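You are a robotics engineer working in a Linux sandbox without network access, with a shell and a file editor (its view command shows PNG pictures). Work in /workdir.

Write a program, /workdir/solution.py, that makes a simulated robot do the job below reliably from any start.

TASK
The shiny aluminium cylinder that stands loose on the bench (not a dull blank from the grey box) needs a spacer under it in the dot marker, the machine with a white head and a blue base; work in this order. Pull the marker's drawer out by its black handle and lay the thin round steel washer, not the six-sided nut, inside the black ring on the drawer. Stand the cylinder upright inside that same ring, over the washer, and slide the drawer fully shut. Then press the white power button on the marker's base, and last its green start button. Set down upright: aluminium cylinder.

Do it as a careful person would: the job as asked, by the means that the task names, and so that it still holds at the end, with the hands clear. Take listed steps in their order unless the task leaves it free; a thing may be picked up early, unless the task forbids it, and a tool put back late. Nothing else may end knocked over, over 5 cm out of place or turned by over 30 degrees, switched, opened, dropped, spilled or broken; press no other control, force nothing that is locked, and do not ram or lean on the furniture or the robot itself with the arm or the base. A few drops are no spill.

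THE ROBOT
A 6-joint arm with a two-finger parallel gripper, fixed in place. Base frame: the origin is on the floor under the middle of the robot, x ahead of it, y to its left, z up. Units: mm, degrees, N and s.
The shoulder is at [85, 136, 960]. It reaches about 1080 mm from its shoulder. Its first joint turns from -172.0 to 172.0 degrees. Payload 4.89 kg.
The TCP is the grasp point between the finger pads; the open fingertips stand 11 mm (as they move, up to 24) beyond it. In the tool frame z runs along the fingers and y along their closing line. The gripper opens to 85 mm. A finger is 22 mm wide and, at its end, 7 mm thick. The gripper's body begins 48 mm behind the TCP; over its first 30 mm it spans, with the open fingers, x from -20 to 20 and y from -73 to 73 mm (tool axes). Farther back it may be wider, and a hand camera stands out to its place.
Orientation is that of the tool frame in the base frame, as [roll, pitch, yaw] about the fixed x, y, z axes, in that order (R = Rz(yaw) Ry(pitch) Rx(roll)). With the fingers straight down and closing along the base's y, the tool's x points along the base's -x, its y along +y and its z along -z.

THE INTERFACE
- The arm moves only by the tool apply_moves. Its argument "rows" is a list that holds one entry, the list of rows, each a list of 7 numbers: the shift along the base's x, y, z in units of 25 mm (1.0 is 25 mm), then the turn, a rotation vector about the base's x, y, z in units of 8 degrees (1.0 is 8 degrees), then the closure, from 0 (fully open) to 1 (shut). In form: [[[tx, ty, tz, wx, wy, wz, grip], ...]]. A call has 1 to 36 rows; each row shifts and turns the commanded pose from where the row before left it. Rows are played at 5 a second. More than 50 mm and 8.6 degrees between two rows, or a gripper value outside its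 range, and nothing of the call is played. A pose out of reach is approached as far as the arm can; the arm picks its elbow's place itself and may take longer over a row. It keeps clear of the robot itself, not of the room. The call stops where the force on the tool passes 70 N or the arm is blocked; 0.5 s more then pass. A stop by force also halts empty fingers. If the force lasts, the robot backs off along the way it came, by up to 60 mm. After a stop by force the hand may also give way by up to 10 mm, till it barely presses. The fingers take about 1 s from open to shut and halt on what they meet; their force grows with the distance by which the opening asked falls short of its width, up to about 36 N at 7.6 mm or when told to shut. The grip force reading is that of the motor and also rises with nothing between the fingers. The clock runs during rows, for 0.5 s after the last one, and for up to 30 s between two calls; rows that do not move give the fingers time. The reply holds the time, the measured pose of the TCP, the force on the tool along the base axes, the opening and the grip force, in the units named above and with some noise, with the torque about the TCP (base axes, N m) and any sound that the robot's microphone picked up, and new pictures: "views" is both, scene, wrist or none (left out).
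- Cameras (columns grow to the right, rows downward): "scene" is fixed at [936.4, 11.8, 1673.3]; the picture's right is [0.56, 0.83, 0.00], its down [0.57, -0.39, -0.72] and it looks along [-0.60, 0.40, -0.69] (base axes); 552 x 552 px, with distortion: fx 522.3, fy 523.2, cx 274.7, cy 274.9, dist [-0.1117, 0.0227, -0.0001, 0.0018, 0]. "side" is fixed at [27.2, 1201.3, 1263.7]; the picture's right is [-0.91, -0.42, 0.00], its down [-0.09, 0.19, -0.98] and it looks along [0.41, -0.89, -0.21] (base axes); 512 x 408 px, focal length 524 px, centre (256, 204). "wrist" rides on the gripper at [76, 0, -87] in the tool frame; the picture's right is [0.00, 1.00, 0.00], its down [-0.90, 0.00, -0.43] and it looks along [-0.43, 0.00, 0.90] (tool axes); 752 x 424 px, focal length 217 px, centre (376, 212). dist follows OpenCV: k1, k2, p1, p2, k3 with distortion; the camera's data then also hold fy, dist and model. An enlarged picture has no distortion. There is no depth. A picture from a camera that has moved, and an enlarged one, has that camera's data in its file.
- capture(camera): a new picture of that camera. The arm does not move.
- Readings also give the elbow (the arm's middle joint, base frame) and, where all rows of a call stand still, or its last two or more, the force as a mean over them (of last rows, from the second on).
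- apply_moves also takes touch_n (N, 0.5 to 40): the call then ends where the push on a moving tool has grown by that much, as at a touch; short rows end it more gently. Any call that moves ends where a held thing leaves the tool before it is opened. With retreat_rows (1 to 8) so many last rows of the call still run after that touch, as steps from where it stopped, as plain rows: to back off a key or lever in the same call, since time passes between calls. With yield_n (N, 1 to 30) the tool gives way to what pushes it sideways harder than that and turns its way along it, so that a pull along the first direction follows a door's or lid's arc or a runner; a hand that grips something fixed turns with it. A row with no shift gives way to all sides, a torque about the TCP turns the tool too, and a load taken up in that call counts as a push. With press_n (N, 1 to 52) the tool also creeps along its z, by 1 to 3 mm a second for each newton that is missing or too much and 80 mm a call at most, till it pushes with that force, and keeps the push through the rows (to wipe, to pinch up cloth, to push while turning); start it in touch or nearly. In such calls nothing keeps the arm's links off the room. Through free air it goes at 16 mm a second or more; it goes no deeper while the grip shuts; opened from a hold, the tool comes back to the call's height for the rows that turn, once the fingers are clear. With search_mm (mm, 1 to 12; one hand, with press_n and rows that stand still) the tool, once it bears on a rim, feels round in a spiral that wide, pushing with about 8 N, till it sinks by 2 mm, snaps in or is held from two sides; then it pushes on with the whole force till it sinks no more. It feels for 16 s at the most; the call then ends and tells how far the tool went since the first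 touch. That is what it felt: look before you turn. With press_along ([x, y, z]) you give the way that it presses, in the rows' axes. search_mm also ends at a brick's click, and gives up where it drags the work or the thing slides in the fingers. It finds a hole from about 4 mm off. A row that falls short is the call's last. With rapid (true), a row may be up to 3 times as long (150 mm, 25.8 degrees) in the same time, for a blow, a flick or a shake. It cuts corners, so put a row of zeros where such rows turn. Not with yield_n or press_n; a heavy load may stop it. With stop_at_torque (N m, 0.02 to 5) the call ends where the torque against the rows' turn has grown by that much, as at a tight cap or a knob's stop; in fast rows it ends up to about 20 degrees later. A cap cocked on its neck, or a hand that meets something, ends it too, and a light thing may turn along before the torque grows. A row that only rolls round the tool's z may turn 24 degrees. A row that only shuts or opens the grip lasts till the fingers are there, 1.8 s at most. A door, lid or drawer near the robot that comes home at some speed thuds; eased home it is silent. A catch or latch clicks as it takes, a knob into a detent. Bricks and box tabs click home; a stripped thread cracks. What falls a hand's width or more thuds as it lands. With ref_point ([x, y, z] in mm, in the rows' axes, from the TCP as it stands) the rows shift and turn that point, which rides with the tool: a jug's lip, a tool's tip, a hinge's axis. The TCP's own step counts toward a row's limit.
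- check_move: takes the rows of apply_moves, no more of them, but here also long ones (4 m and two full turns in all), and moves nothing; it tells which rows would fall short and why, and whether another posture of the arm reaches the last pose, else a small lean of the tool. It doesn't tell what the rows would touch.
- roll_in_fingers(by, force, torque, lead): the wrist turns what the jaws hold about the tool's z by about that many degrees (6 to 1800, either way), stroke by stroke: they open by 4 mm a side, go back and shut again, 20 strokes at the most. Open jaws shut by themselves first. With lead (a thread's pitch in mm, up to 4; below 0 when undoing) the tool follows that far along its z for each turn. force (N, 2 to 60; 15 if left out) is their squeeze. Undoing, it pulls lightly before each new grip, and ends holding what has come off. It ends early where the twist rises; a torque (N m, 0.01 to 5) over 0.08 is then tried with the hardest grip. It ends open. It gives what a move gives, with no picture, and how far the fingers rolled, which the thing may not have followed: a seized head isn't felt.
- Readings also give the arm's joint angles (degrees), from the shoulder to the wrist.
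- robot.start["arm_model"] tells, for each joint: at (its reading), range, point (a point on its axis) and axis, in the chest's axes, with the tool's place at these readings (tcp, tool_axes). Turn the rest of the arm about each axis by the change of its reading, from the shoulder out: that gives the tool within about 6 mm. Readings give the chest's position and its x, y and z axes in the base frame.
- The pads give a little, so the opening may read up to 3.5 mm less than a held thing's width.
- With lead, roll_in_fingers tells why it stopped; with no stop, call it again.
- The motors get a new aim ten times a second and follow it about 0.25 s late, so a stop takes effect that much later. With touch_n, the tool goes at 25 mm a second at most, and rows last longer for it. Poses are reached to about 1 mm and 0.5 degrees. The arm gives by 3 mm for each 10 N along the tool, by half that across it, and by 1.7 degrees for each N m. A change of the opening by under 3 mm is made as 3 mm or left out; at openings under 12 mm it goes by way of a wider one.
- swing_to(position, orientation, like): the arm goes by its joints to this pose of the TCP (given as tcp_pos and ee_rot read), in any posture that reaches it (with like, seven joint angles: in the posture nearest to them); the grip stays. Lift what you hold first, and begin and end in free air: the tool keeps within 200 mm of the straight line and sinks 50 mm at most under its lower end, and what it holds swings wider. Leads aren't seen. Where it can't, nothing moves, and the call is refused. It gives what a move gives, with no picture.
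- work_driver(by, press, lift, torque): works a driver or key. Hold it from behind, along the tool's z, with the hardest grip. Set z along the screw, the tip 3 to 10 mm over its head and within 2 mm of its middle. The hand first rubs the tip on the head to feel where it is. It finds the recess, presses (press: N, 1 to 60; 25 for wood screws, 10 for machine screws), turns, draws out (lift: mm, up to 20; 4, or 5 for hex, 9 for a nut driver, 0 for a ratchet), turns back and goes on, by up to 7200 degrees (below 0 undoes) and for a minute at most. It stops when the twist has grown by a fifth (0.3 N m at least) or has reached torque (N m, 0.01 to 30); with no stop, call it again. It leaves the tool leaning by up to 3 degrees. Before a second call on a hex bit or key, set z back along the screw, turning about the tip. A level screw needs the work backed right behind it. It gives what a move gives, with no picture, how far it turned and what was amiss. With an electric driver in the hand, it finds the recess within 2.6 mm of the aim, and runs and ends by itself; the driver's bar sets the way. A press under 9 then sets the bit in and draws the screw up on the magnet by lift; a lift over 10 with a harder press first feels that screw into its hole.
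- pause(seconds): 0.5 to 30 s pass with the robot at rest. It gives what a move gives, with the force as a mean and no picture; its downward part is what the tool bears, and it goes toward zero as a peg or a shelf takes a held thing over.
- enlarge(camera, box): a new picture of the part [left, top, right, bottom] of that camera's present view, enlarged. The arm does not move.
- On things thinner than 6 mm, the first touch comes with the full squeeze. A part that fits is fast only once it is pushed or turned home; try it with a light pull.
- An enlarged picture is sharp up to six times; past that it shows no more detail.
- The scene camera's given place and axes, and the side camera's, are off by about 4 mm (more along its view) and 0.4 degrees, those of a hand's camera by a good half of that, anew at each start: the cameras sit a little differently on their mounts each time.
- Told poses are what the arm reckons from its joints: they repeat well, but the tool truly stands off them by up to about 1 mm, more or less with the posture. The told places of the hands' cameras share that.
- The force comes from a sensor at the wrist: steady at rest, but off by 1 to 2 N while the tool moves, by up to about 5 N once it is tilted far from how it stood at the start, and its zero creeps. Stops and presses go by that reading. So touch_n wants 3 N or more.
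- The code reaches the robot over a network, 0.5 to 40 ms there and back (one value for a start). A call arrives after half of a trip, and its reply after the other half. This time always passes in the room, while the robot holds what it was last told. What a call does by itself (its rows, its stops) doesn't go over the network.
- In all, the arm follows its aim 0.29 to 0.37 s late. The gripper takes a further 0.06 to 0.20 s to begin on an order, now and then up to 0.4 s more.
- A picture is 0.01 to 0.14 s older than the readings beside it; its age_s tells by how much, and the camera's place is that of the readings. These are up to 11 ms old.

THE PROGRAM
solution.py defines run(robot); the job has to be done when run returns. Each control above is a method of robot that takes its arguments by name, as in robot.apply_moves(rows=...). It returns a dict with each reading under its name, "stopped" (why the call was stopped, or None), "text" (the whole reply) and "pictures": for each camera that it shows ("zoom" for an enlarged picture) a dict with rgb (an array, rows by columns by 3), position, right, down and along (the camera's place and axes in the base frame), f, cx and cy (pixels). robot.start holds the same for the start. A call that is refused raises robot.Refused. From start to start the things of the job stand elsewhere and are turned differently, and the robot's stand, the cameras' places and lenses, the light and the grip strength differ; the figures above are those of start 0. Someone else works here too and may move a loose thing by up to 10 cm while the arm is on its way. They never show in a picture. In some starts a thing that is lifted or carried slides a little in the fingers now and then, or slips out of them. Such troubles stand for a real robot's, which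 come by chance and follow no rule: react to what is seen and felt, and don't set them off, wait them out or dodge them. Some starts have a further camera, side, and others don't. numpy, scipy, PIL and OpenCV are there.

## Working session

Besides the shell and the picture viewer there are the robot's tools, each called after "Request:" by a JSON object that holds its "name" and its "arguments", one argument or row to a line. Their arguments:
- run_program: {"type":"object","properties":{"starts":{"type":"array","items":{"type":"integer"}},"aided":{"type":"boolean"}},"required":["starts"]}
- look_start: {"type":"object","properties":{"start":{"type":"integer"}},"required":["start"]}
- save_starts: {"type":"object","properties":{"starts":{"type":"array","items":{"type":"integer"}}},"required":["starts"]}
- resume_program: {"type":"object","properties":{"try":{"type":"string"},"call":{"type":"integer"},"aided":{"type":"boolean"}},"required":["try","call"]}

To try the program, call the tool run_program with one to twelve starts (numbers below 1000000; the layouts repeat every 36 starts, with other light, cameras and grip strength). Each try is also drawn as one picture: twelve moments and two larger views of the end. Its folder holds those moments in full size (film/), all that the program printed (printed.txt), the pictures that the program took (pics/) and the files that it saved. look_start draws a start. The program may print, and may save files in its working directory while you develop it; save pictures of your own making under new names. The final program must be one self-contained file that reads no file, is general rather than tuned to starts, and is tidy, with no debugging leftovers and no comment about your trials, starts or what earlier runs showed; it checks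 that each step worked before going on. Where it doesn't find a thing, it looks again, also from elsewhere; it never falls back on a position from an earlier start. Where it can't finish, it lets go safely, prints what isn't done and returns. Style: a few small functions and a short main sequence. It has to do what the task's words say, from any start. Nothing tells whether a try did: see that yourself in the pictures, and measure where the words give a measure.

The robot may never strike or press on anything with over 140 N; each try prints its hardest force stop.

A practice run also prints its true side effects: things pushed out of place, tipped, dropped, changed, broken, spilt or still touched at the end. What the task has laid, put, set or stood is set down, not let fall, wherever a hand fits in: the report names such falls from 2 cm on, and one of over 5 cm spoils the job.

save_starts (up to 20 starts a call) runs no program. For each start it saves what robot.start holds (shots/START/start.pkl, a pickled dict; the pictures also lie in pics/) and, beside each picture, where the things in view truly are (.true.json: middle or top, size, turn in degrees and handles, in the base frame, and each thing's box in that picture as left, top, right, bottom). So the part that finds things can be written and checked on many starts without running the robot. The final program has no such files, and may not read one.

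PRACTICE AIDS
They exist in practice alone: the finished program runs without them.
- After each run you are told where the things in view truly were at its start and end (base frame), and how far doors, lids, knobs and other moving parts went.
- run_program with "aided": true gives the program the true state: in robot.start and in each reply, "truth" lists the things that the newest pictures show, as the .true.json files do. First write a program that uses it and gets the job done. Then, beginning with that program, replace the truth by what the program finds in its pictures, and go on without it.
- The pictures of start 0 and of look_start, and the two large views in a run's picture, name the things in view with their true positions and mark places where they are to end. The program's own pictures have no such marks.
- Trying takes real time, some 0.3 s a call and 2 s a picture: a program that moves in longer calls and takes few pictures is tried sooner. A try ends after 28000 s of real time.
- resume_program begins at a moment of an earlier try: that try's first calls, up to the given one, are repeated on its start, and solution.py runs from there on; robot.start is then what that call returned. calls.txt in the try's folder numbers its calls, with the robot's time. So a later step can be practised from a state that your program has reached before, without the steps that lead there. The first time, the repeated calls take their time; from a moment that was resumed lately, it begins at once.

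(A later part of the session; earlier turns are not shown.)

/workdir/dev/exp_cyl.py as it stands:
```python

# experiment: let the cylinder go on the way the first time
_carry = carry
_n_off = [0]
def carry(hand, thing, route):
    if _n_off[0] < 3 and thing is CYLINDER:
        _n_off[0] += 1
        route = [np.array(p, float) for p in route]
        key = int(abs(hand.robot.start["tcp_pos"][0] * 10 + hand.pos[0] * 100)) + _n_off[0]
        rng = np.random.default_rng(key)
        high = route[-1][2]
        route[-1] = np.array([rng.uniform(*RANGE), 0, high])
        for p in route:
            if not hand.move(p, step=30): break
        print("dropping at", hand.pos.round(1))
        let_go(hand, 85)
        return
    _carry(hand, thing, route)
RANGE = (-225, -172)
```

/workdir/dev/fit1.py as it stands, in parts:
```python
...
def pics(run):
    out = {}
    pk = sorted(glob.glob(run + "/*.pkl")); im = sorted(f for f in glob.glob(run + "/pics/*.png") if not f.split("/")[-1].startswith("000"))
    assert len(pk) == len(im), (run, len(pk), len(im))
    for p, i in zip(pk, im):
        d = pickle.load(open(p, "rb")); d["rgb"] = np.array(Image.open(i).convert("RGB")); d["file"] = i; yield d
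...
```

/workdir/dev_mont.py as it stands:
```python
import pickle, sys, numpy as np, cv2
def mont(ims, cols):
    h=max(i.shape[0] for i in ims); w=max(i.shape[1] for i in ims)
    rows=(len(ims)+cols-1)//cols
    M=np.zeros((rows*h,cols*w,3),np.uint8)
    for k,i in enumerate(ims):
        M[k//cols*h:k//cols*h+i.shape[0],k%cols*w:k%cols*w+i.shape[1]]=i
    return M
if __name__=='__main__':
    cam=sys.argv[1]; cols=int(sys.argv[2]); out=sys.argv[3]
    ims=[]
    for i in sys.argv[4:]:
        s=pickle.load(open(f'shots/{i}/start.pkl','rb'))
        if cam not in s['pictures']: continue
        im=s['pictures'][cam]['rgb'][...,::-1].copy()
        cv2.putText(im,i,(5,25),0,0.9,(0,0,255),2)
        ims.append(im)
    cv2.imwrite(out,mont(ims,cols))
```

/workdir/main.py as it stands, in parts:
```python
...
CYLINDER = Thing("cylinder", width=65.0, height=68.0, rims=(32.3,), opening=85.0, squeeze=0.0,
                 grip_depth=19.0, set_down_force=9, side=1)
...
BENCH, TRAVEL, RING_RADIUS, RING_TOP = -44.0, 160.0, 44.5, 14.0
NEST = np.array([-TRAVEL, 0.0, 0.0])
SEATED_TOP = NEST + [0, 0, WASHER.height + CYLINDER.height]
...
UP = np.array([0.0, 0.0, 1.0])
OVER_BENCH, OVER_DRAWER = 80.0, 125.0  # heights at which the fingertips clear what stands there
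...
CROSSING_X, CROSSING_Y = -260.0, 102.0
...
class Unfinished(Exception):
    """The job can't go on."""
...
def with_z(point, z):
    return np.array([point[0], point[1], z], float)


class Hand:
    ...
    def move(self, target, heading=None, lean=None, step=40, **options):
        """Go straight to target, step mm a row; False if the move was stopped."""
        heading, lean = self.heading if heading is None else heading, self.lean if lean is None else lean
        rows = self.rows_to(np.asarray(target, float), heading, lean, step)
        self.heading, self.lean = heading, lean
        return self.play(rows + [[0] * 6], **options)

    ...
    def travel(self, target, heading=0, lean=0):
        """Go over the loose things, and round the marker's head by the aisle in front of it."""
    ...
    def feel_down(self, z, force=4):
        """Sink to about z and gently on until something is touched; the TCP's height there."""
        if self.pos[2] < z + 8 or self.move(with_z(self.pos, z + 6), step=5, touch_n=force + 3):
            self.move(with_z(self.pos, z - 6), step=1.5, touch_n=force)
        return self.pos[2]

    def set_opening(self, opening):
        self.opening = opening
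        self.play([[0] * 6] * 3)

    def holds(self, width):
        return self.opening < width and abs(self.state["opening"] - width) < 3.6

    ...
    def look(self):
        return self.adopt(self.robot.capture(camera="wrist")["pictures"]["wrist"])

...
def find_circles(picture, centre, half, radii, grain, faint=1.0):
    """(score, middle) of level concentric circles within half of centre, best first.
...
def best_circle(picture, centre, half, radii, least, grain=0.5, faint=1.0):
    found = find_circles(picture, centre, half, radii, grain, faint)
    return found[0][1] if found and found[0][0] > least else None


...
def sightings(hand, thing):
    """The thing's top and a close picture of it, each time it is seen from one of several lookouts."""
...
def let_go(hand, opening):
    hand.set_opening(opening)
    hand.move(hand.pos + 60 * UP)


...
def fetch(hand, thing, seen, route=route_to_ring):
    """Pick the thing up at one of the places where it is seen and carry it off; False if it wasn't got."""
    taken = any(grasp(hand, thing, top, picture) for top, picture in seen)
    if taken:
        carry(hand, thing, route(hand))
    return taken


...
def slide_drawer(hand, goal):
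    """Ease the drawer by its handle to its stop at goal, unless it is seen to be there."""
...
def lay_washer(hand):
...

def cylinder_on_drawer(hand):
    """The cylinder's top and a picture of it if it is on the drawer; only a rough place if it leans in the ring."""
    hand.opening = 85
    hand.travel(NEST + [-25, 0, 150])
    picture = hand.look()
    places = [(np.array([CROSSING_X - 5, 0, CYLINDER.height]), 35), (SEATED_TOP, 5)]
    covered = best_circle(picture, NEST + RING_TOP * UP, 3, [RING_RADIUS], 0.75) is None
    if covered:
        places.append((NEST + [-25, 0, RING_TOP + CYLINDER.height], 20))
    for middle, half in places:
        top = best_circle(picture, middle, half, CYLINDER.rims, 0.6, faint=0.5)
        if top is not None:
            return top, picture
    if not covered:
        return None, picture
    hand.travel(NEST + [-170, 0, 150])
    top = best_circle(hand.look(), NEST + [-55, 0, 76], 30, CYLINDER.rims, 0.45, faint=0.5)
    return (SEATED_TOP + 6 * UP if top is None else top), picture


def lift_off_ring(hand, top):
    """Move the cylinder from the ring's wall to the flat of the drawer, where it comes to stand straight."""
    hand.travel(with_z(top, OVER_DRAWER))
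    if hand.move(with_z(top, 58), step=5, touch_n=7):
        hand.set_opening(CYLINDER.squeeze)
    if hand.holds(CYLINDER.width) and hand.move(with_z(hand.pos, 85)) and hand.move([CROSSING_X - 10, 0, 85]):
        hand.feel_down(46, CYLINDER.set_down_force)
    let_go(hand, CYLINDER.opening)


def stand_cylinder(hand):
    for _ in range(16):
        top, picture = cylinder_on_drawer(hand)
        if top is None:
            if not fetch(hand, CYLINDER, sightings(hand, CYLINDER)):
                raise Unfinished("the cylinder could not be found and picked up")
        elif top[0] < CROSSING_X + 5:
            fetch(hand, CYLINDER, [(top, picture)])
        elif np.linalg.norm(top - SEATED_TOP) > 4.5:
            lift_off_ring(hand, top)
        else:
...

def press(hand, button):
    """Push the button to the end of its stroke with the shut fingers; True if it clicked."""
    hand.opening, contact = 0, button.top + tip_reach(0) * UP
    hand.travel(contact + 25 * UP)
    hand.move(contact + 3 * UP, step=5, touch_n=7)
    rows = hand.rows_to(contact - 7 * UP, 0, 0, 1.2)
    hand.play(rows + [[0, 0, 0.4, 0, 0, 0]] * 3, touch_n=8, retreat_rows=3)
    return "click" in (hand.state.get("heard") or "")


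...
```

```bash
cd /workdir && grep -n "lift_off\|TRUE\|best_circle\|cylinder_on_drawer>look\|carry>let_go" runs/023_start5/log.txt | awk -F: '$1>150' | cut -c1-190 | head -170
```

```text
151:      TRUE turned aluminium part [-245.1  187.2   12.3] tilt 0  rel [  0.4   0.3 -14.7]
153:      TRUE turned aluminium part [-244.4  187.9   12.3] tilt 0  rel [ -0.    0.4 -14.8]
155:      TRUE turned aluminium part [-245.1  187.2   12.3] tilt 1  rel [  0.2  -0.2 -14.8]
157:      TRUE turned aluminium part [-260.5  102.3   12.3] tilt 0  rel [  0.2   0.2 -15.5]
159:      TRUE turned aluminium part [-260.5  102.3   58.3] tilt 0  rel [ -0.2   0.1 -14.9]
161:      TRUE turned aluminium part [-258.9   -0.9   59.3] tilt 0  rel [  0.5   0.1 -14.8]
163:      TRUE turned aluminium part [-181.8    1.3   57.3] tilt 0  rel [ -0.    0.6 -15.4]
164:104 stand_cylinder>fetch>carry>let_go>set_opening t146 [-181.9    0.8   72.6] h0 l0 F [-0.4, 0.1, 0.1] op 85.3  
165:      TRUE turned aluminium part [-181.1    0.6   48.3] tilt 0  rel [  0.8  -0.2 -24.4]
166:105 stand_cylinder>fetch>carry>let_go t147 [-181.5    1.2  132.5] h0 l0 F [-0.1, -0.3, 0.0] op 85.3  
173:111 stand_cylinder>cylinder_on_drawer>look capture
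174:   = best_circle None score 0.32
175:   = best_circle None score 0.25
176:   = best_circle None score 0.00
177:   = best_circle [-181.5    0.2   82. ] score 0.66
178:112 stand_cylinder>lift_off_ring>travel t158 [-181.3    0.1  124.7] h0 l0 F [-0.5, 0.0, 0.5] op 85.3  
179:113 stand_cylinder>lift_off_ring t162 [-181.4    0.    57.5] h0 l0 F [0.0, 0.0, 0.4] op 85.3  
180:114 stand_cylinder>lift_off_ring>set_opening t164 [-181.5    0.1   57.9] h0 l0 F [1.2, -1.0, 0.9] op 64.7  
181:115 stand_cylinder>lift_off_ring t165 [-181.3    0.3   84.7] h0 l0 F [-0.1, -0.2, -6.6] op 64.7  
182:      TRUE turned aluminium part [-181.1    0.6   75.3] tilt 0  rel [ 0.1  0.3 -9.4]
183:116 stand_cylinder>lift_off_ring t166 [-270.9   -0.    84.8] h0 l0 F [0.4, 0.4, -6.0] op 64.7  
184:      TRUE turned aluminium part [-270.9   -0.3   75.3] tilt 0  rel [-0.1 -0.2 -9.5]
185:117 stand_cylinder>lift_off_ring>feel_down t169 [-269.9   -0.4   52.1] h0 l0 F [-0.4, 0.4, -5.6] op 64.7  
186:      TRUE turned aluminium part [-269.5   -0.3   42.3] tilt 0  rel [ 0.4  0.1 -9.9]
187:118 stand_cylinder>lift_off_ring>feel_down t171 [-270.6   -0.7   44. ] h0 l0 F [0.1, -0.4, -4.6] op 64.7  stopped in row 10: touch
188:      TRUE turned aluminium part [-270.2   -1.    34.3] tilt 0  rel [ 0.4 -0.3 -9.7]
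189:119 stand_cylinder>lift_off_ring>let_go>set_opening t173 [-270.6   -0.7   44. ] h0 l0 F [-0.3, -0.4, 0.4] op 85.3  
190:      TRUE turned aluminium part [-270.9   -0.3   34.3] tilt 0  rel [-0.3  0.4 -9.7]
191:120 stand_cylinder>lift_off_ring>let_go t174 [-270.1   -0.6  104.5] h0 l0 F [-0.5, -0.3, -0.5] op 85.3  
199:127 stand_cylinder>cylinder_on_drawer>look capture
200:   = best_circle [-160.5   -0.6   14. ] score 0.86
201:   = best_circle [-270.4   -1.1   68. ] score 0.91
207:   = best_circle [-270.5   -1.6   68. ] score 0.66
211:      TRUE turned aluminium part [-270.9   -1.7   34.3] tilt 0  rel [ -0.3  -0.1 -15.8]
213:      TRUE turned aluminium part [-270.9   -1.7   58.3] tilt 1  rel [ -0.2  -0.2 -15.5]
215:      TRUE turned aluminium part [-198.1    0.6   58.3] tilt 1  rel [ -0.1   0.4 -15.5]
216:137 stand_cylinder>fetch>carry>let_go>set_opening t197 [-198.     0.2   73.8] h0 l0 F [-0.2, -0.5, -0.1] op 85.3  
217:      TRUE turned aluminium part [-195.3    2.    48.3] tilt 0  rel [  2.8   1.8 -25.5]
218:138 stand_cylinder>fetch>carry>let_go t199 [-197.7    0.2  134.3] h0 l0 F [-0.3, -0.2, -0.2] op 85.3  
225:144 stand_cylinder>cylinder_on_drawer>look capture
226:   = best_circle None score 0.48
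227:   = best_circle None score 0.29
228:   = best_circle None score 0.00
229:   = best_circle [-195.5    2.    82. ] score 0.76
230:145 stand_cylinder>lift_off_ring>travel t209 [-196.3    2.2  125.8] h0 l0 F [0.4, -0.1, 0.4] op 85.3  
231:146 stand_cylinder>lift_off_ring t213 [-194.8    0.6   58.8] h0 l0 F [0.3, 0.2, 0.7] op 85.3  
232:147 stand_cylinder>lift_off_ring>set_opening t215 [-194.8    0.6   59. ] h0 l0 F [-0.3, 0.0, 3.4] op 64.7  
233:      TRUE turned aluminium part [-195.3    0.6   48.3] tilt 0  rel [ -0.5  -0.1 -10.8]
234:148 stand_cylinder>lift_off_ring t216 [-194.4    0.6   84. ] h0 l0 F [-0.2, -0.2, -6.4] op 64.7  
235:      TRUE turned aluminium part [-195.3    0.6   73.3] tilt 1  rel [ -0.8  -0.  -10.8]
236:149 stand_cylinder>lift_off_ring t217 [-270.4    0.4   85.3] h0 l0 F [0.0, 0.2, -6.0] op 64.7  
237:      TRUE turned aluminium part [-270.2    0.4   74.3] tilt 0  rel [  0.1   0.  -11.1]
238:150 stand_cylinder>lift_off_ring>feel_down t219 [-269.6    0.7   51.9] h0 l0 F [-0.2, 0.1, -5.5] op 64.7  
239:      TRUE turned aluminium part [-270.2    0.4   41.3] tilt 1  rel [ -0.6  -0.3 -10.6]
240:151 stand_cylinder>lift_off_ring>feel_down t222 [-269.9    0.4   45.1] h0 l0 F [0.0, 0.1, -4.8] op 64.7  stopped in row 9: touch
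241:      TRUE marker drawer [-209.4   -0.9   -4.8] tilt None 159.6 rel [ 60.5  -1.3 -49.9]
242:      TRUE turned aluminium part [-270.2    0.4   34.3] tilt 0  rel [ -0.3  -0.  -10.9]
243:152 stand_cylinder>lift_off_ring>let_go>set_opening t223 [-269.9    0.4   45.1] h0 l0 F [0.0, 0.2, 0.4] op 85.3  
244:153 stand_cylinder>lift_off_ring>let_go t225 [-269.9    0.6  105.5] h0 l0 F [-0.5, -0.1, -0.2] op 85.3  
252:160 stand_cylinder>cylinder_on_drawer>look capture
253:   = best_circle [-160.    -0.4   14. ] score 0.84
254:   = best_circle [-269.8    0.3   68. ] score 0.90
260:   = best_circle [-269.8   -0.7   68. ] score 0.62
264:      TRUE turned aluminium part [-270.2   -1.    34.3] tilt 0  rel [ -0.8  -0.4 -15.2]
266:      TRUE turned aluminium part [-270.9   -0.3   57.3] tilt 0  rel [ -0.9   0.2 -15.5]
268:      TRUE turned aluminium part [-174.8   -0.1   58.3] tilt 0  rel [ -0.4  -0.6 -15.3]
269:170 stand_cylinder>fetch>carry>let_go>set_opening t249 [-174.4    0.4   73.5] h0 l0 F [-0.4, 0.0, -0.3] op 85.3  
270:      TRUE marker drawer [-210.1   -0.2   -4.8] tilt None 159.7 rel [-35.7  -0.6 -78.3]
271:      TRUE washer [-183.9   -0.8    1.3] tilt 0  rel [ -9.5  -1.2 -72.3]
272:      TRUE turned aluminium part [-159.2   -0.1   44.3] tilt 23  rel [ 15.2  -0.5 -29.3]
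273:171 stand_cylinder>fetch>carry>let_go t250 [-174.5   -0.4  134. ] h0 l0 F [-0.3, 0.1, -0.5] op 85.3  
280:177 stand_cylinder>cylinder_on_drawer>look capture
281:   = best_circle None score 0.57
282:   = best_circle None score 0.27
283:   = best_circle None score 0.00
284:   = best_circle None score 0.49
286:179 stand_cylinder>cylinder_on_drawer>look capture
287:   = best_circle None score 0.44
288:180 stand_cylinder>lift_off_ring>travel t264 [-159.9   -0.4  125.5] h0 l0 F [-0.5, 0.0, 0.3] op 84.7  
289:181 stand_cylinder>lift_off_ring t267 [-159.3   -0.2   58.8] h0 l0 F [-0.5, -0.2, 0.6] op 84.7  
290:182 stand_cylinder>lift_off_ring>set_opening t269 [-159.3   -0.2   58.9] h0 l0 F [-0.1, 0.2, 0.0] op 64.7  
291:183 stand_cylinder>lift_off_ring t270 [-159.6   -0.1   84. ] h0 l0 F [-0.2, -0.2, -6.3] op 64.7  
292:      TRUE turned aluminium part [-159.2   -0.1   69.3] tilt 23  rel [  0.4   0.  -14.7]
293:184 stand_cylinder>lift_off_ring t272 [-270.1   -0.2   85.2] h0 l0 F [-0.2, 0.4, -6.3] op 64.7  
294:      TRUE turned aluminium part [-269.5   -0.3   70.3] tilt 23  rel [  0.6  -0.1 -14.9]
295:185 stand_cylinder>lift_off_ring>feel_down t274 [-270.1   -0.    58.8] h0 l0 F [0.0, -0.2, -5.2] op 64.7  stopped in row 8: touch
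296:      TRUE marker drawer [-208.7   -0.2   -4.8] tilt None 158.7 rel [ 61.4  -0.1 -63.5]
297:      TRUE washer [-182.5   -0.8    1.3] tilt 0  rel [ 87.6  -0.8 -57.5]
298:      TRUE turned aluminium part [-269.5   -0.3   44.3] tilt 22  rel [  0.6  -0.2 -14.5]
299:186 stand_cylinder>lift_off_ring>let_go>set_opening t276 [-270.1   -0.    58.8] h0 l0 F [-0.6, -0.3, 0.5] op 85.3  
300:      TRUE marker drawer [-210.1   -0.2   -4.8] tilt None 160.0 rel [ 60.   -0.1 -63.5]
301:      TRUE washer [-183.9   -0.8    1.3] tilt 0  rel [ 86.2  -0.8 -57.5]
302:      TRUE turned aluminium part [-274.5    0.4   34.3] tilt 0  rel [ -4.3   0.5 -24.5]
303:187 stand_cylinder>lift_off_ring>let_go t277 [-270.4   -0.1  118.5] h0 l0 F [-0.2, 0.2, -0.8] op 85.3  
311:194 stand_cylinder>cylinder_on_drawer>look capture
312:   = best_circle [-160.5   -0.3   14. ] score 0.84
313:   = best_circle [-274.2   -0.5   68. ] score 0.88
319:   = best_circle [-274.1   -0.7   68. ] score 0.65
326:      TRUE turned aluminium part [-275.2   -0.3   58.3] tilt 1  rel [ -1.   -0.1 -14.6]
330:      TRUE turned aluminium part [-161.3    0.6   58.3] tilt 0  rel [ -0.7   0.3 -14.6]
332:      TRUE turned aluminium part [-159.2   -0.1   59.3] tilt 0  rel [  0.1   0.4 -14.7]
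334:      TRUE turned aluminium part [-159.9   -0.8   41.3] tilt 0  rel [ -0.1  -0.1 -14.6]
336:      TRUE turned aluminium part [-159.9   -0.8   36.3] tilt 0  rel [ -0.6  -0.4 -15.1]
337:209 stand_cylinder>fetch>carry>carry>let_go>set_opening t306 [-159.3   -0.5   51.4] h0 l0 F [-0.3, -0.5, 0.6] op 85.3  
338:      TRUE marker drawer [-209.4   -0.9   -4.8] tilt None 159.6 rel [-50.1  -0.4 -56.1]
339:      TRUE washer [-183.2   -0.1    1.3] tilt 1  rel [-23.9   0.4 -50.1]
340:      TRUE turned aluminium part [-156.4   -0.1   36.3] tilt 3  rel [  3.    0.4 -15.1]
341:210 stand_cylinder>fetch>carry>carry>let_go t308 [-159.3   -0.4  111. ] h0 l0 F [0.1, 0.2, -0.5] op 85.3  
349:217 stand_cylinder>cylinder_on_drawer>look capture
350:   = best_circle None score 0.57
351:   = best_circle None score 0.25
352:   = best_circle [-154.9   -1.5   70.5] score 0.78
353:218 stand_cylinder>lift_off_ring>travel t320 [-155.1   -0.9  125.3] h0 l0 F [-0.4, -0.2, 0.1] op 85.3  
354:219 stand_cylinder>lift_off_ring t324 [-155.4   -1.2   57.5] h0 l0 F [-0.2, -0.2, 0.4] op 85.3  
355:220 stand_cylinder>lift_off_ring>set_opening t326 [-155.4   -1.1   57.6] h0 l0 F [0.1, -0.1, 0.5] op 64.7  
356:      TRUE washer [-183.2   -0.1    1.3] tilt 0  rel [-27.9   0.9 -56.4]
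357:      TRUE turned aluminium part [-156.4   -1.5   36.3] tilt 3  rel [ -1.   -0.4 -21.4]
358:221 stand_cylinder>lift_off_ring t327 [-155.1   -0.6   85. ] h0 l0 F [-0.1, 0.0, -6.6] op 64.7  
359:      TRUE turned aluminium part [-156.4   -0.1   63.3] tilt 4  rel [ -1.3   0.6 -21.8]
360:222 stand_cylinder>lift_off_ring t328 [-270.3   -0.6   85. ] h0 l0 F [0.3, 0.2, -6.1] op 64.7  
361:      TRUE turned aluminium part [-270.9   -0.3   63.3] tilt 3  rel [ -0.6   0.4 -21.8]
362:223 stand_cylinder>lift_off_ring>feel_down t330 [-269.6   -0.5   56.5] h0 l0 F [-2.3, -1.3, 4.4] op 64.7  
363:      TRUE marker drawer [-207.3   -0.2   -4.8] tilt None 157.1 rel [ 62.3   0.3 -61.2]
364:      TRUE washer [-180.4   -0.1    1.3] tilt 0  rel [ 89.2   0.4 -55.2]
365:      TRUE turned aluminium part [-270.2   -1.    34.3] tilt 0  rel [ -0.6  -0.5 -22.2]
366:224 stand_cylinder>lift_off_ring>feel_down t332 [-269.4   -0.6   56.6] h0 l0 F [0.0, 0.1, -4.0] op 64.7  stopped in row 5: touch
367:225 stand_cylinder>lift_off_ring>let_go>set_opening t334 [-270.1   -0.8   56.1] h0 l0 F [0.0, 0.1, 0.5] op 85.3  
368:226 stand_cylinder>lift_off_ring>let_go t335 [-269.9   -0.6  116.3] h0 l0 F [0.0, -0.3, -0.1] op 85.3  
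376:      TRUE marker drawer [-200.2   -0.1   -4.8] tilt None 150.0 rel [156.4   0.1 -14.6]
377:      TRUE washer [-174.    -0.8    1.3] tilt 0  rel [182.6  -0.5  -8.6]
378:      TRUE turned aluminium part [-263.1   -1.    34.3] tilt 0  rel [93.5 -0.7 24.4]
388:      TRUE marker drawer [-193.1   -0.1   -4.8] tilt None 143.4 rel [156.1  -0.1 -13.3]
389:      TRUE washer [-167.7   -0.1    1.3] tilt 0  rel [181.5  -0.   -7.3]
390:      TRUE turned aluminium part [-256.1   -0.9   34.3] tilt 0  rel [93.1 -0.9 25.7]
392:      TRUE marker drawer [-200.2   -0.1   -4.8] tilt None 150.2 rel [148.8  -0.  -14.1]
393:      TRUE washer [-174.8   -0.1    1.3] tilt 0  rel [174.2   0.   -8.1]
394:      TRUE turned aluminium part [-257.5   -0.9   34.3] tilt 0  rel [91.5 -0.8 24.9]
396:      TRUE marker drawer [-201.6   -0.1   -4.8] tilt None 152.0 rel [148.9  -0.3 -14.2]
397:      TRUE washer [-176.9   -0.8    1.3] tilt 0  rel [173.7  -1.   -8.2]
398:      TRUE turned aluminium part [-259.6   -0.2   34.3] tilt 0  rel [90.9 -0.4 24.8]
400:      TRUE marker drawer [-210.1   -0.2   -4.8] tilt None 160.0 rel [148.5  -0.2 -14.2]
401:      TRUE washer [-184.7   -0.1    1.3] tilt 0  rel [173.9  -0.1  -8.2]
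402:      TRUE turned aluminium part [-267.4   -1.    34.3] tilt 0  rel [91.2 -1.  24.8]
404:      TRUE turned aluminium part [-266.7   -0.3   34.3] tilt 0  rel [92.1 -0.3 24.8]
413:252 stand_cylinder>cylinder_on_drawer>look capture
414:   = best_circle [-160.3   -0.4   14. ] score 0.86
415:   = best_circle [-265.9   -1.    68. ] score 0.90
421:   = best_circle [-266.2   -1.3   68. ] score 0.63
425:      TRUE washer [-183.9   -0.8    1.3] tilt 0  rel [ 82.    0.4 -48.4]
426:      TRUE turned aluminium part [-266.    -1.    34.3] tilt 0  rel [ -0.1   0.2 -15.4]
430:      TRUE turned aluminium part [-266.    -1.    58.3] tilt 0  rel [ -0.1   0.3 -15.2]
434:      TRUE turned aluminium part [-160.6   -0.1   58.3] tilt 0  rel [ -0.5   0.2 -14.7]
436:      TRUE turned aluminium part [-160.6   -0.1   59.3] tilt 0  rel [ -0.4  -0.  -15. ]
438:      TRUE turned aluminium part [-160.6   -0.1   40.3] tilt 0  rel [ -1.   -0.1 -15.3]
440:      TRUE washer [-184.7   -0.1    1.3] tilt 0  rel [-25.3   0.1 -50.7]
441:      TRUE turned aluminium part [-159.2   -0.1   36.3] tilt 0  rel [  0.1   0.1 -15.7]
442:267 stand_cylinder>fetch>carry>carry>let_go>set_opening t389 [-159.3   -0.2   52. ] h0 l0 F [-0.2, -0.3, 0.1] op 85.3  
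443:      TRUE marker drawer [-208.7   -0.2   -4.8] tilt None 159.3 rel [-49.4   0.1 -56.7]
444:      TRUE washer [-183.9   -0.8    1.3] tilt 1  rel [-24.6  -0.6 -50.7]
445:      TRUE turned aluminium part [-156.4   -0.1   36.3] tilt 3  rel [  3.    0.1 -15.7]
446:268 stand_cylinder>fetch>carry>carry>let_go t390 [-160.5   -0.1  111.7] h0 l0 F [-0.1, 0.2, -0.4] op 85.3  
454:275 stand_cylinder>cylinder_on_drawer>look capture
455:   = best_circle None score 0.57
456:   = best_circle None score 0.25
457:   = best_circle [-154.9   -0.5   70.5] score 0.76
458:276 stand_cylinder>lift_off_ring>travel t403 [-154.5   -0.8  125.5] h0 l0 F [-0.5, 0.0, 0.6] op 85.3  
459:277 stand_cylinder>lift_off_ring t407 [-154.7   -0.8   58. ] h0 l0 F [-0.2, -0.1, 0.7] op 85.3  
460:278 stand_cylinder>lift_off_ring>set_opening t409 [-154.7   -0.6   58.4] h0 l0 F [-0.4, -0.3, 0.7] op 64.7  
461:      TRUE washer [-183.9   -0.8    1.3] tilt 0  rel [-29.2  -0.3 -57.1]
462:      TRUE turned aluminium part [-155.7   -0.8   36.3] tilt 3  rel [ -0.9  -0.2 -22.1]
```

```bash
cd /workdir && ls runs/023_start8/pics | sed -n 1,40p | tr '\n' ' '; cat dev/fit1.py | head -30; cat dev/m.py
```

```text
000_scene.json 000_scene.png 000_side.json 000_side.png 000_wrist.json 000_wrist.png 002_wrist.json 002_wrist.png 004_wrist.json 004_wrist.png 007_wrist.json 007_wrist.png 010_wrist.json 010_wrist.png 012_wrist.json 012_wrist.png 020_wrist.json 020_wrist.png 034_wrist.json 034_wrist.png 039_wrist.json 039_wrist.png 040_zoom.json 040_zoom.png 041_zoom.json 041_zoom.png 045_wrist.json 045_wrist.png 048_wrist.json 048_wrist.png 053_wrist.json 053_wrist.png 082_wrist.json 082_wrist.png 087_wrist.json 087_wrist.png 088_zoom.json 088_zoom.png 091_wrist.json 091_wrist.png import sys, glob, pickle, numpy as np, cv2
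sys.path.insert(0, "/workdir")
import main as M
from PIL import Image
np.set_printoptions(precision=1, suppress=True, linewidth=200)
def load(p):
    d = pickle.load(open(p, "rb")); run, n = p.rsplit("/", 1); 
    return d, run, int(n[:3])
import re
def pics(run):
    out = {}
    pk = sorted(glob.glob(run + "/*.pkl")); im = sorted(f for f in glob.glob(run + "/pics/*.png") if not f.split("/")[-1].startswith("000"))
    assert len(pk) == len(im), (run, len(pk), len(im))
    for p, i in zip(pk, im):
        d = pickle.load(open(p, "rb")); d["rgb"] = np.array(Image.open(i).convert("RGB")); d["file"] = i; yield d
if __name__ == "__main__":
  for run in sorted(glob.glob("runs/00[57]_*")):
    for d in pics(run):
        if "held_top" in d["who"]:
            t = d["truth"]["turned aluminium part"]["local"] + [0, 0, 34]
            row = []
            for r in (30.5, 31, 31.5, 32.3):
                fits = [f[0] for z in np.arange(5, 28, 0.5) if (f := M.find_circles(d, d["tcp"] + z * M.UP, 12, [r], 0.6))]
                s, p = max(fits, key=lambda f: f[0]); row.append("%.2f %s" % (s, M.turn(-d["heading"]).apply(p - t)))
            print(run[5:], "h%d l%d" % (d["heading"], d["lean"]), *row, sep=" | ")
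import sys, cv2, numpy as np
sys.path.insert(0,'/workdir')
from dev_mont import mont
out=sys.argv[1]; cols=int(sys.argv[2]); sc=float(sys.argv[3])
ims=[]
for f in sys.argv[4:]:
    im=cv2.imread(f)
    if sc!=1: im=cv2.resize(im,None,fx=sc,fy=sc,interpolation=cv2.INTER_AREA if sc<1 else cv2.INTER_CUBIC)
    cv2.putText(im,f.split('/')[1][:16]+' '+f.split('/')[-1][:-4],(3,14),0,0.45,(0,0,255),1)
    ims.append(im)
cv2.imwrite(out,mont(ims,cols))
```

```bash
cd /workdir && python - <<'EOF'
import sys; sys.path.insert(0,"dev")
from fit1 import *
fs=[]
for run in ("runs/023_start8","runs/023_start5","runs/023_start4"):
    n=0
    for d in pics(run):
        if "cylinder_on_drawer" in d["who"]:
            t=d["truth"].get("turned aluminium part")
            if t and t.get("tilt",0)>5:
                n+=1
                if n<=2: fs.append(d["file"]); print(d["file"], d["tcp"], t["local"], t["tilt"])
open("/tmp/fs","w").write(" ".join(fs))
EOF
python dev/m.py view/a.png 2 1 $(cat /tmp/fs)
```

```text
runs/023_start8/pics/123_wrist.png [-184.8    0.2  149.3] [-218.6    6.1   43.8] 24
runs/023_start8/pics/125_wrist.png [-330.5   -0.4  150.4] [-218.6    6.1   43.8] 24
runs/023_start5/pics/209_wrist.png [-185.     0.5  149.5] [-159.2   -0.1   44.3] 23
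runs/023_start5/pics/211_wrist.png [-330.     0.4  149.7] [-159.2   -0.1   44.3] 23
runs/023_start4/pics/135_wrist.png [-184.6    0.6  150.2] [-230.6    2.7   41.1] 16
runs/023_start4/pics/184_wrist.png [-185.     0.4  150.2] [-225.6   -5.1   41.1] 18
```

View /workdir/view/a.png

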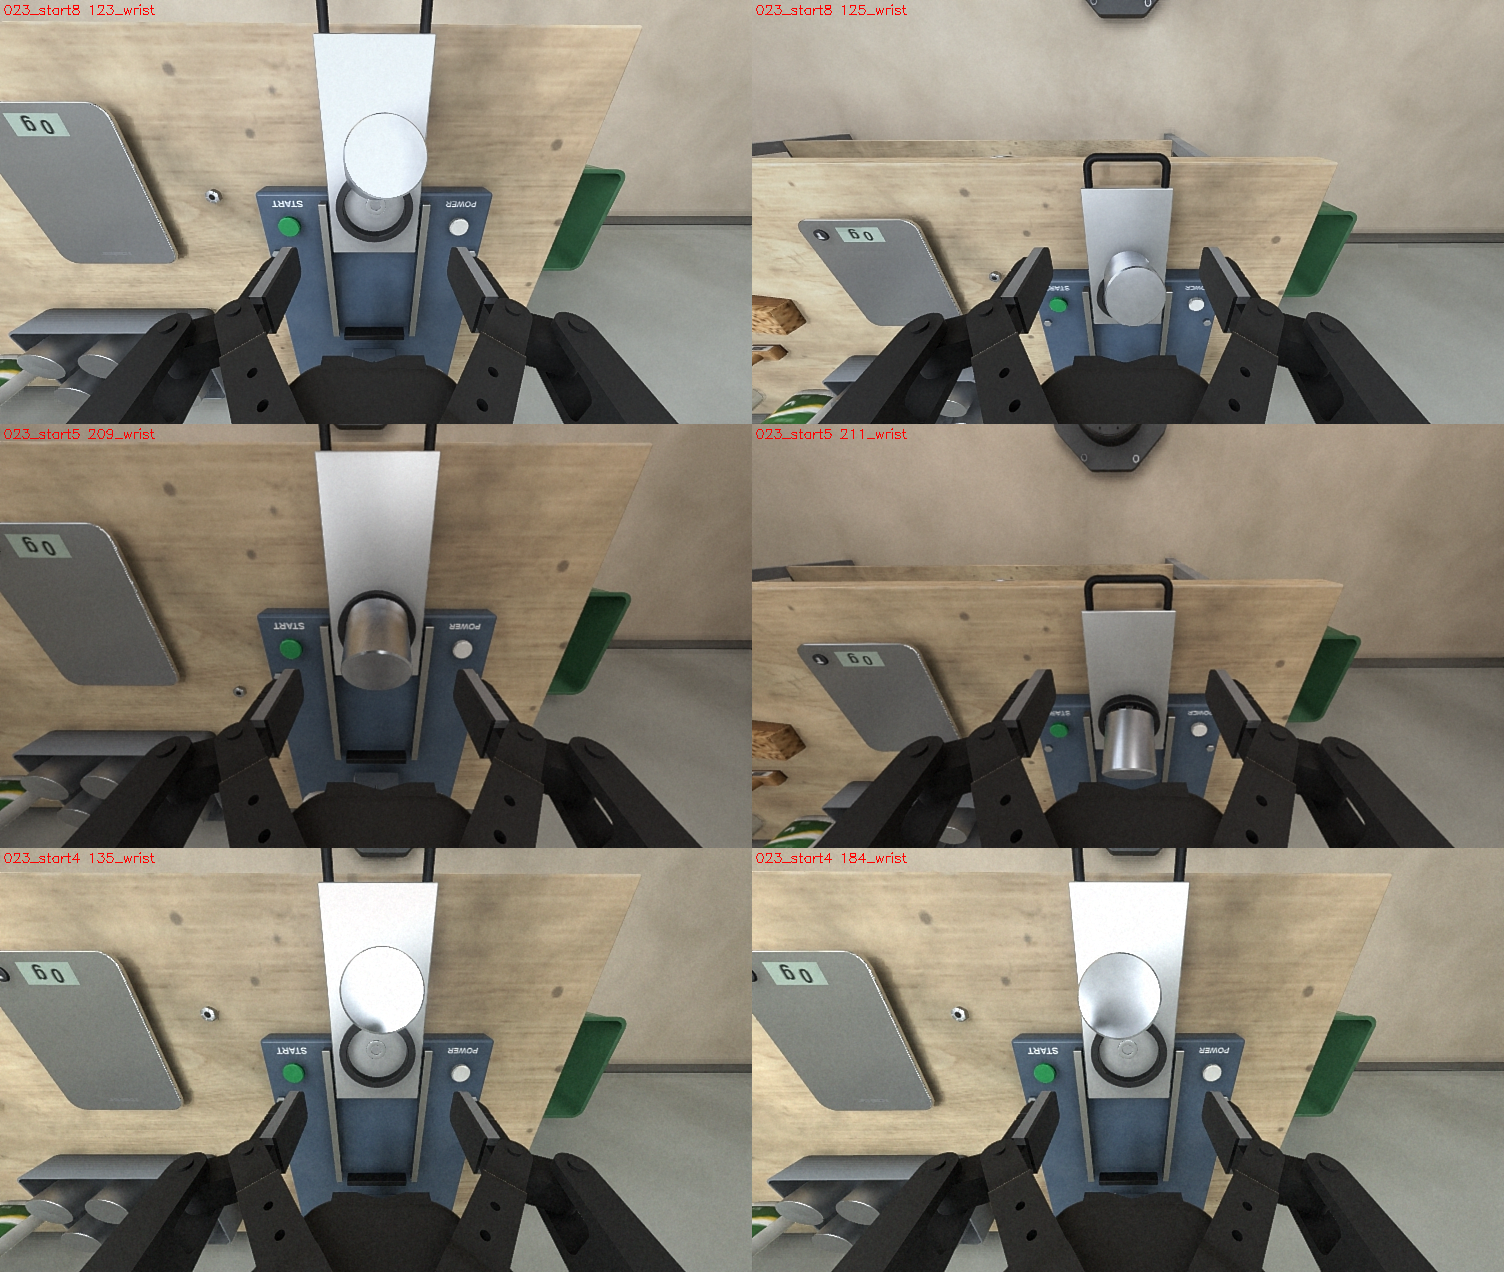

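```bash
cd /workdir && python - <<'EOF'
import sys; sys.path.insert(0,"dev")
from fit1 import *
for run in sorted(glob.glob("runs/02[123]_*")):
    seen=set()
    for d in pics(run):
        if "cylinder_on_drawer" in d["who"] and d["tcp"][0]>-200:
            t=d["truth"].get("turned aluminium part")
            key=None if t is None else (tuple(t["local"].round()),t.get("tilt"))
            if key in seen: continue
            seen.add(key)
            ring=M.find_circles(d, M.NEST+14*M.UP,3,[44.5],0.5)
            fits=[f for z in (68,74,80,86) for f in M.find_circles(d,np.array([-240,0,z]),62,M.CYLINDER.rims,0.6,0.5) if abs(f[1][1])<30]
            fits.sort(key=lambda f:-f[0])
            seat=M.find_circles(d,M.SEATED_TOP,5,M.CYLINDER.rims,0.5,0.5)
            print(run[5:], None if t is None else (t["local"],t.get("tilt")), "ring %.2f"%(ring[0][0] if ring else 0), "seat %.2f"%(seat[0][0] if seat else 0), ["%.2f %s"%f for f in fits[:2]])
EOF
```

```text
022_start2 (array([-318.7,  190. ,  -10.5]), 0) ring 0.95 seat 0.00 ['0.98 [-187.3   -0.1   74. ]', '0.97 [-189.9   -0.    80. ]']
022_start2 (array([-218.7,   14.1,   42.5]), 21) ring 0.66 seat 0.00 ['0.87 [-226.6   17.    68. ]', '0.85 [-227.6   16.7   74. ]']
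022_start2 (array([-243.4,    2. ,   33.5]), 0) ring 0.83 seat 0.00 ['0.89 [-244.4    1.5   68. ]', '0.86 [-186.    -0.2   74. ]']
022_start2 (array([-270.2,    0.6,   33.5]), 0) ring 0.95 seat 0.00 ['0.98 [-186.6   -0.1   74. ]', '0.97 [-189.2   -0.1   80. ]']
022_start2 (array([-227.8,   -0.8,   41.5]), 17) ring 0.70 seat 0.00 ['0.86 [-234.7   -1.3   68. ]', '0.84 [-236.4   -1.6   74. ]']
022_start2 (array([-262.5,    1.3,   33.5]), 0) ring 0.95 seat 0.00 ['0.98 [-187.5   -0.1   74. ]', '0.97 [-190.1   -0.1   80. ]']
022_start2 (array([-220.7,   -2.2,   43.5]), 22) ring 0.66 seat 0.00 ['0.85 [-229.2   -4.7   68. ]', '0.80 [-230.7   -4.5   74. ]']
022_start2 (array([-257.5,   -5.1,   33.5]), 0) ring 0.95 seat 0.00 ['0.98 [-187.7   -0.2   74. ]', '0.97 [-190.2   -0.3   80. ]']
022_start2 (array([-159.2,    0.1,   36.5]), 0) ring 0.59 seat 0.80 ['0.60 [-189.7    0.4   80. ]', '0.60 [-187.9    0.2   74. ]']
022_start4 (array([-295.6,  200.5,  -10.9]), 0) ring 0.87 seat 0.00 ['0.94 [-189.8   -0.5   80. ]', '0.82 [-186.9   -0.5   74. ]']
022_start4 (array([-218.5,   -5.2,   43.1]), 24) ring 0.63 seat 0.00 ['0.82 [-228.7   -9.    74. ]', '0.82 [-227.3  -10.1   68. ]']
022_start5 (array([-244.9,  187.3,   -9.7]), 0) ring 0.83 seat 0.00 ['0.92 [-189.7   -1.2   80. ]', '0.88 [-186.9   -1.1   74. ]']
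022_start5 (array([-222.1,    2. ,   43.2]), 21) ring 0.65 seat 0.00 ['0.93 [-229.8    3.8   68. ]', '0.85 [-231.7    3.2   74. ]']
022_start5 (array([-253.9,   -0.1,   34.2]), 0) ring 0.88 seat 0.00 ['0.93 [-189.4   -1.1   80. ]', '0.92 [-186.5   -1.1   74. ]']
022_start5 (array([-271.6,    0.6,   34.2]), 0) ring 0.86 seat 0.00 ['0.92 [-189.8   -0.8   80. ]', '0.91 [-271.5   -0.4   68. ]']
022_start8 (array([-310.4,  124.8,  -10.2]), 0) ring 0.87 seat 0.00 ['0.95 [-189.8    0.1   80. ]', '0.88 [-187.     0.1   74. ]']
022_start8 (array([-217.6,   11.1,   43.8]), 23) ring 0.64 seat 0.00 ['0.85 [-226.1   14.8   68. ]', '0.81 [-227.8   13.5   74. ]']
022_start8 (array([-248.7,    2.6,   33.8]), 0) ring 0.85 seat 0.00 ['0.89 [-249.     2.3   68. ]', '0.88 [-190.1    0.1   80. ]']
022_start8 (array([-269.2,    0.4,   33.8]), 0) ring 0.88 seat 0.00 ['0.95 [-189.8    0.4   80. ]', '0.89 [-269.4    0.1   68. ]']
022_start8 (array([-181.5,   -0.9,   47.8]), 0) ring 0.30 seat 0.00 ['0.76 [-181.3   -1.8   80. ]', '0.70 [-183.5   -1.5   86. ]']
022_start8 (array([-269.9,    1.1,   33.8]), 0) ring 0.88 seat 0.00 ['0.95 [-189.9    0.3   80. ]', '0.89 [-270.3    0.5   68. ]']
022_start8 (array([-219. ,    5.4,   43.8]), 24) ring 0.67 seat 0.00 ['0.90 [-227.9    6.8   68. ]', '0.88 [-229.8    5.8   74. ]']
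023_start4 (array([-295.6,  200.7,  -10.9]), 0) ring 0.86 seat 0.00 ['0.95 [-189.7   -0.5   80. ]', '0.81 [-186.8   -0.4   74. ]']
023_start4 (array([-230.6,    2.7,   41.1]), 16) ring 0.75 seat 0.00 ['0.88 [-236.5    2.9   68. ]', '0.85 [-238.2    2.3   74. ]']
023_start4 (array([-261. ,    0.6,   33.1]), 0) ring 0.88 seat 0.00 ['0.94 [-189.4   -0.1   80. ]', '0.93 [-260.3   -0.1   68. ]']
023_start4 (array([-225.6,   -5.1,   41.1]), 18) ring 0.70 seat 0.00 ['0.87 [-232.7   -8.9   68. ]', '0.80 [-234.    -8.9   74. ]']
023_start4 (array([-258.2,    2. ,   33.1]), 0) ring 0.87 seat 0.00 ['0.94 [-189.4   -0.9   80. ]', '0.91 [-257.3    1.5   68. ]']
023_start4 (array([-185.3,   -0.1,   47.1]), 0) ring 0.00 seat 0.00 ['0.72 [-180.9   -1.    74. ]', '0.69 [-184.6   -2.2   80. ]']
023_start4 (array([-270.2,   -0.1,   33.1]), 0) ring 0.87 seat 0.00 ['0.92 [-189.2   -0.9   80. ]', '0.91 [-270.   -1.   68.]']
023_start4 (array([-159.9,   -0.1,   36.1]), 0) ring 0.55 seat 0.71 ['0.60 [-188.9   -0.8   80. ]', '0.56 [-187.7   -0.7   74. ]']
023_start5 (array([-245.1,  187.2,   -9.8]), 0) ring 0.84 seat 0.00 ['0.92 [-189.5   -0.8   80. ]', '0.89 [-186.5   -0.8   74. ]']
023_start5 (array([-181.1,    0.6,   48.3]), 0) ring 0.32 seat 0.00 ['0.66 [-180.5    0.6   80. ]', '0.57 [-184.     1.7   86. ]']
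023_start5 (array([-270.9,   -0.3,   34.3]), 0) ring 0.86 seat 0.00 ['0.90 [-189.9   -1.1   80. ]', '0.90 [-270.4   -1.    68. ]']
023_start5 (array([-195.3,    2. ,   48.3]), 0) ring 0.48 seat 0.00 ['0.78 [-190.4    2.2   74. ]', '0.77 [-192.     2.8   80. ]']
023_start5 (array([-270.2,    0.4,   34.3]), 0) ring 0.84 seat 0.00 ['0.92 [-189.5   -0.8   80. ]', '0.90 [-269.8    0.3   68. ]']
023_start5 (array([-159.2,   -0.1,   44.3]), 23) ring 0.57 seat 0.00 ['0.60 [-187.    -1.2   74. ]', '0.59 [-188.9   -0.8   80. ]']
023_start5 (array([-274.5,    0.4,   34.3]), 0) ring 0.84 seat 0.00 ['0.91 [-189.7   -0.8   80. ]', '0.89 [-186.8   -0.7   74. ]']
023_start5 (array([-156.4,   -0.1,   36.3]), 3) ring 0.57 seat 0.78 ['0.59 [-187.4   -1.1   74. ]', '0.58 [-189.5   -1.    80. ]']
023_start5 (array([-266.7,   -0.3,   34.3]), 0) ring 0.86 seat 0.00 ['0.90 [-189.6   -0.8   80. ]', '0.90 [-186.8   -0.7   74. ]']
023_start5 (array([-157.1,    0.6,   36.3]), 3) ring 0.56 seat 0.74 ['0.60 [-187.1   -1.    74. ]', '0.55 [-188.5   -0.8   80. ]']
023_start8 (array([-310.7,  124.7,  -10.2]), 0) ring 0.87 seat 0.00 ['0.94 [-190.2    0.2   80. ]', '0.88 [-187.3    0.2   74. ]']
023_start8 (array([-218.6,    6.1,   43.8]), 24) ring 0.65 seat 0.00 ['0.88 [-227.3    8.8   68. ]', '0.84 [-229.3    7.8   74. ]']
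```

```bash
cd /workdir && python - <<'EOF'
s = open("main.py").read()
a = s.index("def cylinder_on_drawer(hand):"); b = s.index("def press(hand, button):")
s = s[:a] + '''def cylinder_on_drawer(hand):
    """The cylinder's top if it is on the drawer; only a rough place if it leans in the ring and hides its wall."""
    hand.opening = 85
    hand.travel(NEST + [-25, 0, 150])
    picture = hand.look()
    places = [(SEATED_TOP, 5, 0.5), (NEST + [-95, 0, CYLINDER.height], 45, 0.65)]
    covered = best_circle(picture, NEST + RING_TOP * UP, 3, [RING_RADIUS], 0.72) is None
    if covered:
        places.append((NEST + [-25, 0, RING_TOP + CYLINDER.height], 20, 0.63))
    for middle, half, least in places:
        top = best_circle(picture, middle, half, CYLINDER.rims, least, faint=0.5)
        if top is not None:
            return top
    return SEATED_TOP + 6 * UP if covered else None


def take_off_drawer(hand, top):
    """Put the cylinder, which may be leaning, back on the bench, where it comes to stand straight."""
    hand.travel(with_z(top, OVER_DRAWER))
    if hand.move(top - CYLINDER.grip_depth * UP, step=5, touch_n=7):
        hand.set_opening(CYLINDER.squeeze)
    lifted = hand.pos + 30 * UP
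    if hand.holds(CYLINDER.width) and hand.move(lifted) and hand.move([CROSSING_X, CROSSING_Y + 35, lifted[2]]):
        hand.feel_down(BENCH + CYLINDER.height - CYLINDER.grip_depth + 1, CYLINDER.set_down_force)
    let_go(hand, CYLINDER.opening)


def stand_cylinder(hand):
    """Carry the cylinder into the ring. One that lands askew may shift the washer, so both are then laid anew."""
    top = None
    for _ in range(16):
        if top is not None:
            take_off_drawer(hand, top)
        elif not fetch(hand, CYLINDER, sightings(hand, CYLINDER)):
            raise Unfinished("the cylinder could not be found and picked up")
        slide_drawer(hand, TRAVEL)
        was_askew, top = top is not None, cylinder_on_drawer(hand)
        if top is None and was_askew:
            lay_washer(hand)
        elif top is not None and np.linalg.norm(top - SEATED_TOP) < 4.2:
            return
    raise Unfinished("the cylinder does not stand in the ring")


''' + s[b:]
open("main.py", "w").write(s)
EOF
python - <<'EOF'
import sys; sys.path.insert(0,"/workdir/dev")
import os; os.chdir("/workdir")
from fit1 import *
for run in sorted(glob.glob("runs/01[4-9]_*")+glob.glob("runs/02[01]_*")):
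    try:
      for d in pics(run):
        if ("cylinder_on_drawer" in d["who"] or "stand_cylinder>look" in d["who"] or "is_seated" in d["who"]) and abs(d["tcp"][2]-150)<3 and abs(d["tcp"][0]+185)<3:
            t=d["truth"].get("turned aluminium part")
            ring=M.find_circles(d, M.NEST+14*M.UP,3,[44.5],0.5)
            seat=M.find_circles(d,M.SEATED_TOP,5,M.CYLINDER.rims,0.5,0.5)
            print(run[5:], None if t is None else (t["local"],t.get("tilt")), "ring %.2f"%(ring[0][0] if ring else 0), "seat %.2f %s"%(seat[0] if seat else (0,0)))
    except AssertionError as e: print(run, "skip")
EOF
```

```text
runs/016_start1 skip
runs/016_start12 skip
runs/016_start14 skip
runs/016_start19 skip
runs/016_start3 skip
runs/016_start5 skip
runs/017_start1 skip
runs/017_start3 skip
```

```bash
cd /workdir && python - <<'EOF'
s = open("main.py").read()
a = s.index("def stand_cylinder(hand):"); b = s.index("def press(hand, button):")
s = s[:a] + '''def seat_or_clear(hand):
    """True if the cylinder stands in the ring; if it is elsewhere on the drawer, it is taken off."""
    for _ in range(5):
        slide_drawer(hand, TRAVEL)
        top = cylinder_on_drawer(hand)
        if top is None or np.linalg.norm(top - SEATED_TOP) < 4.2:
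            return top is not None
        take_off_drawer(hand, top)
    raise Unfinished("the cylinder is askew on the drawer")


def stand_cylinder(hand):
    """Carry the cylinder into the ring. If it slips out it may shift the washer, which is then seen to again."""
    for _ in range(12):
        if not fetch(hand, CYLINDER, sightings(hand, CYLINDER)):
            raise Unfinished("the cylinder could not be found and picked up")
        if seat_or_clear(hand):
            return
        lay_washer(hand)
    raise Unfinished("the cylinder does not stand in the ring")


''' + s[b:]
open("main.py", "w").write(s)
EOF
cat main.py dev/exp_cyl.py dev/footer.py > solution.py
```

```text
(no output)
```

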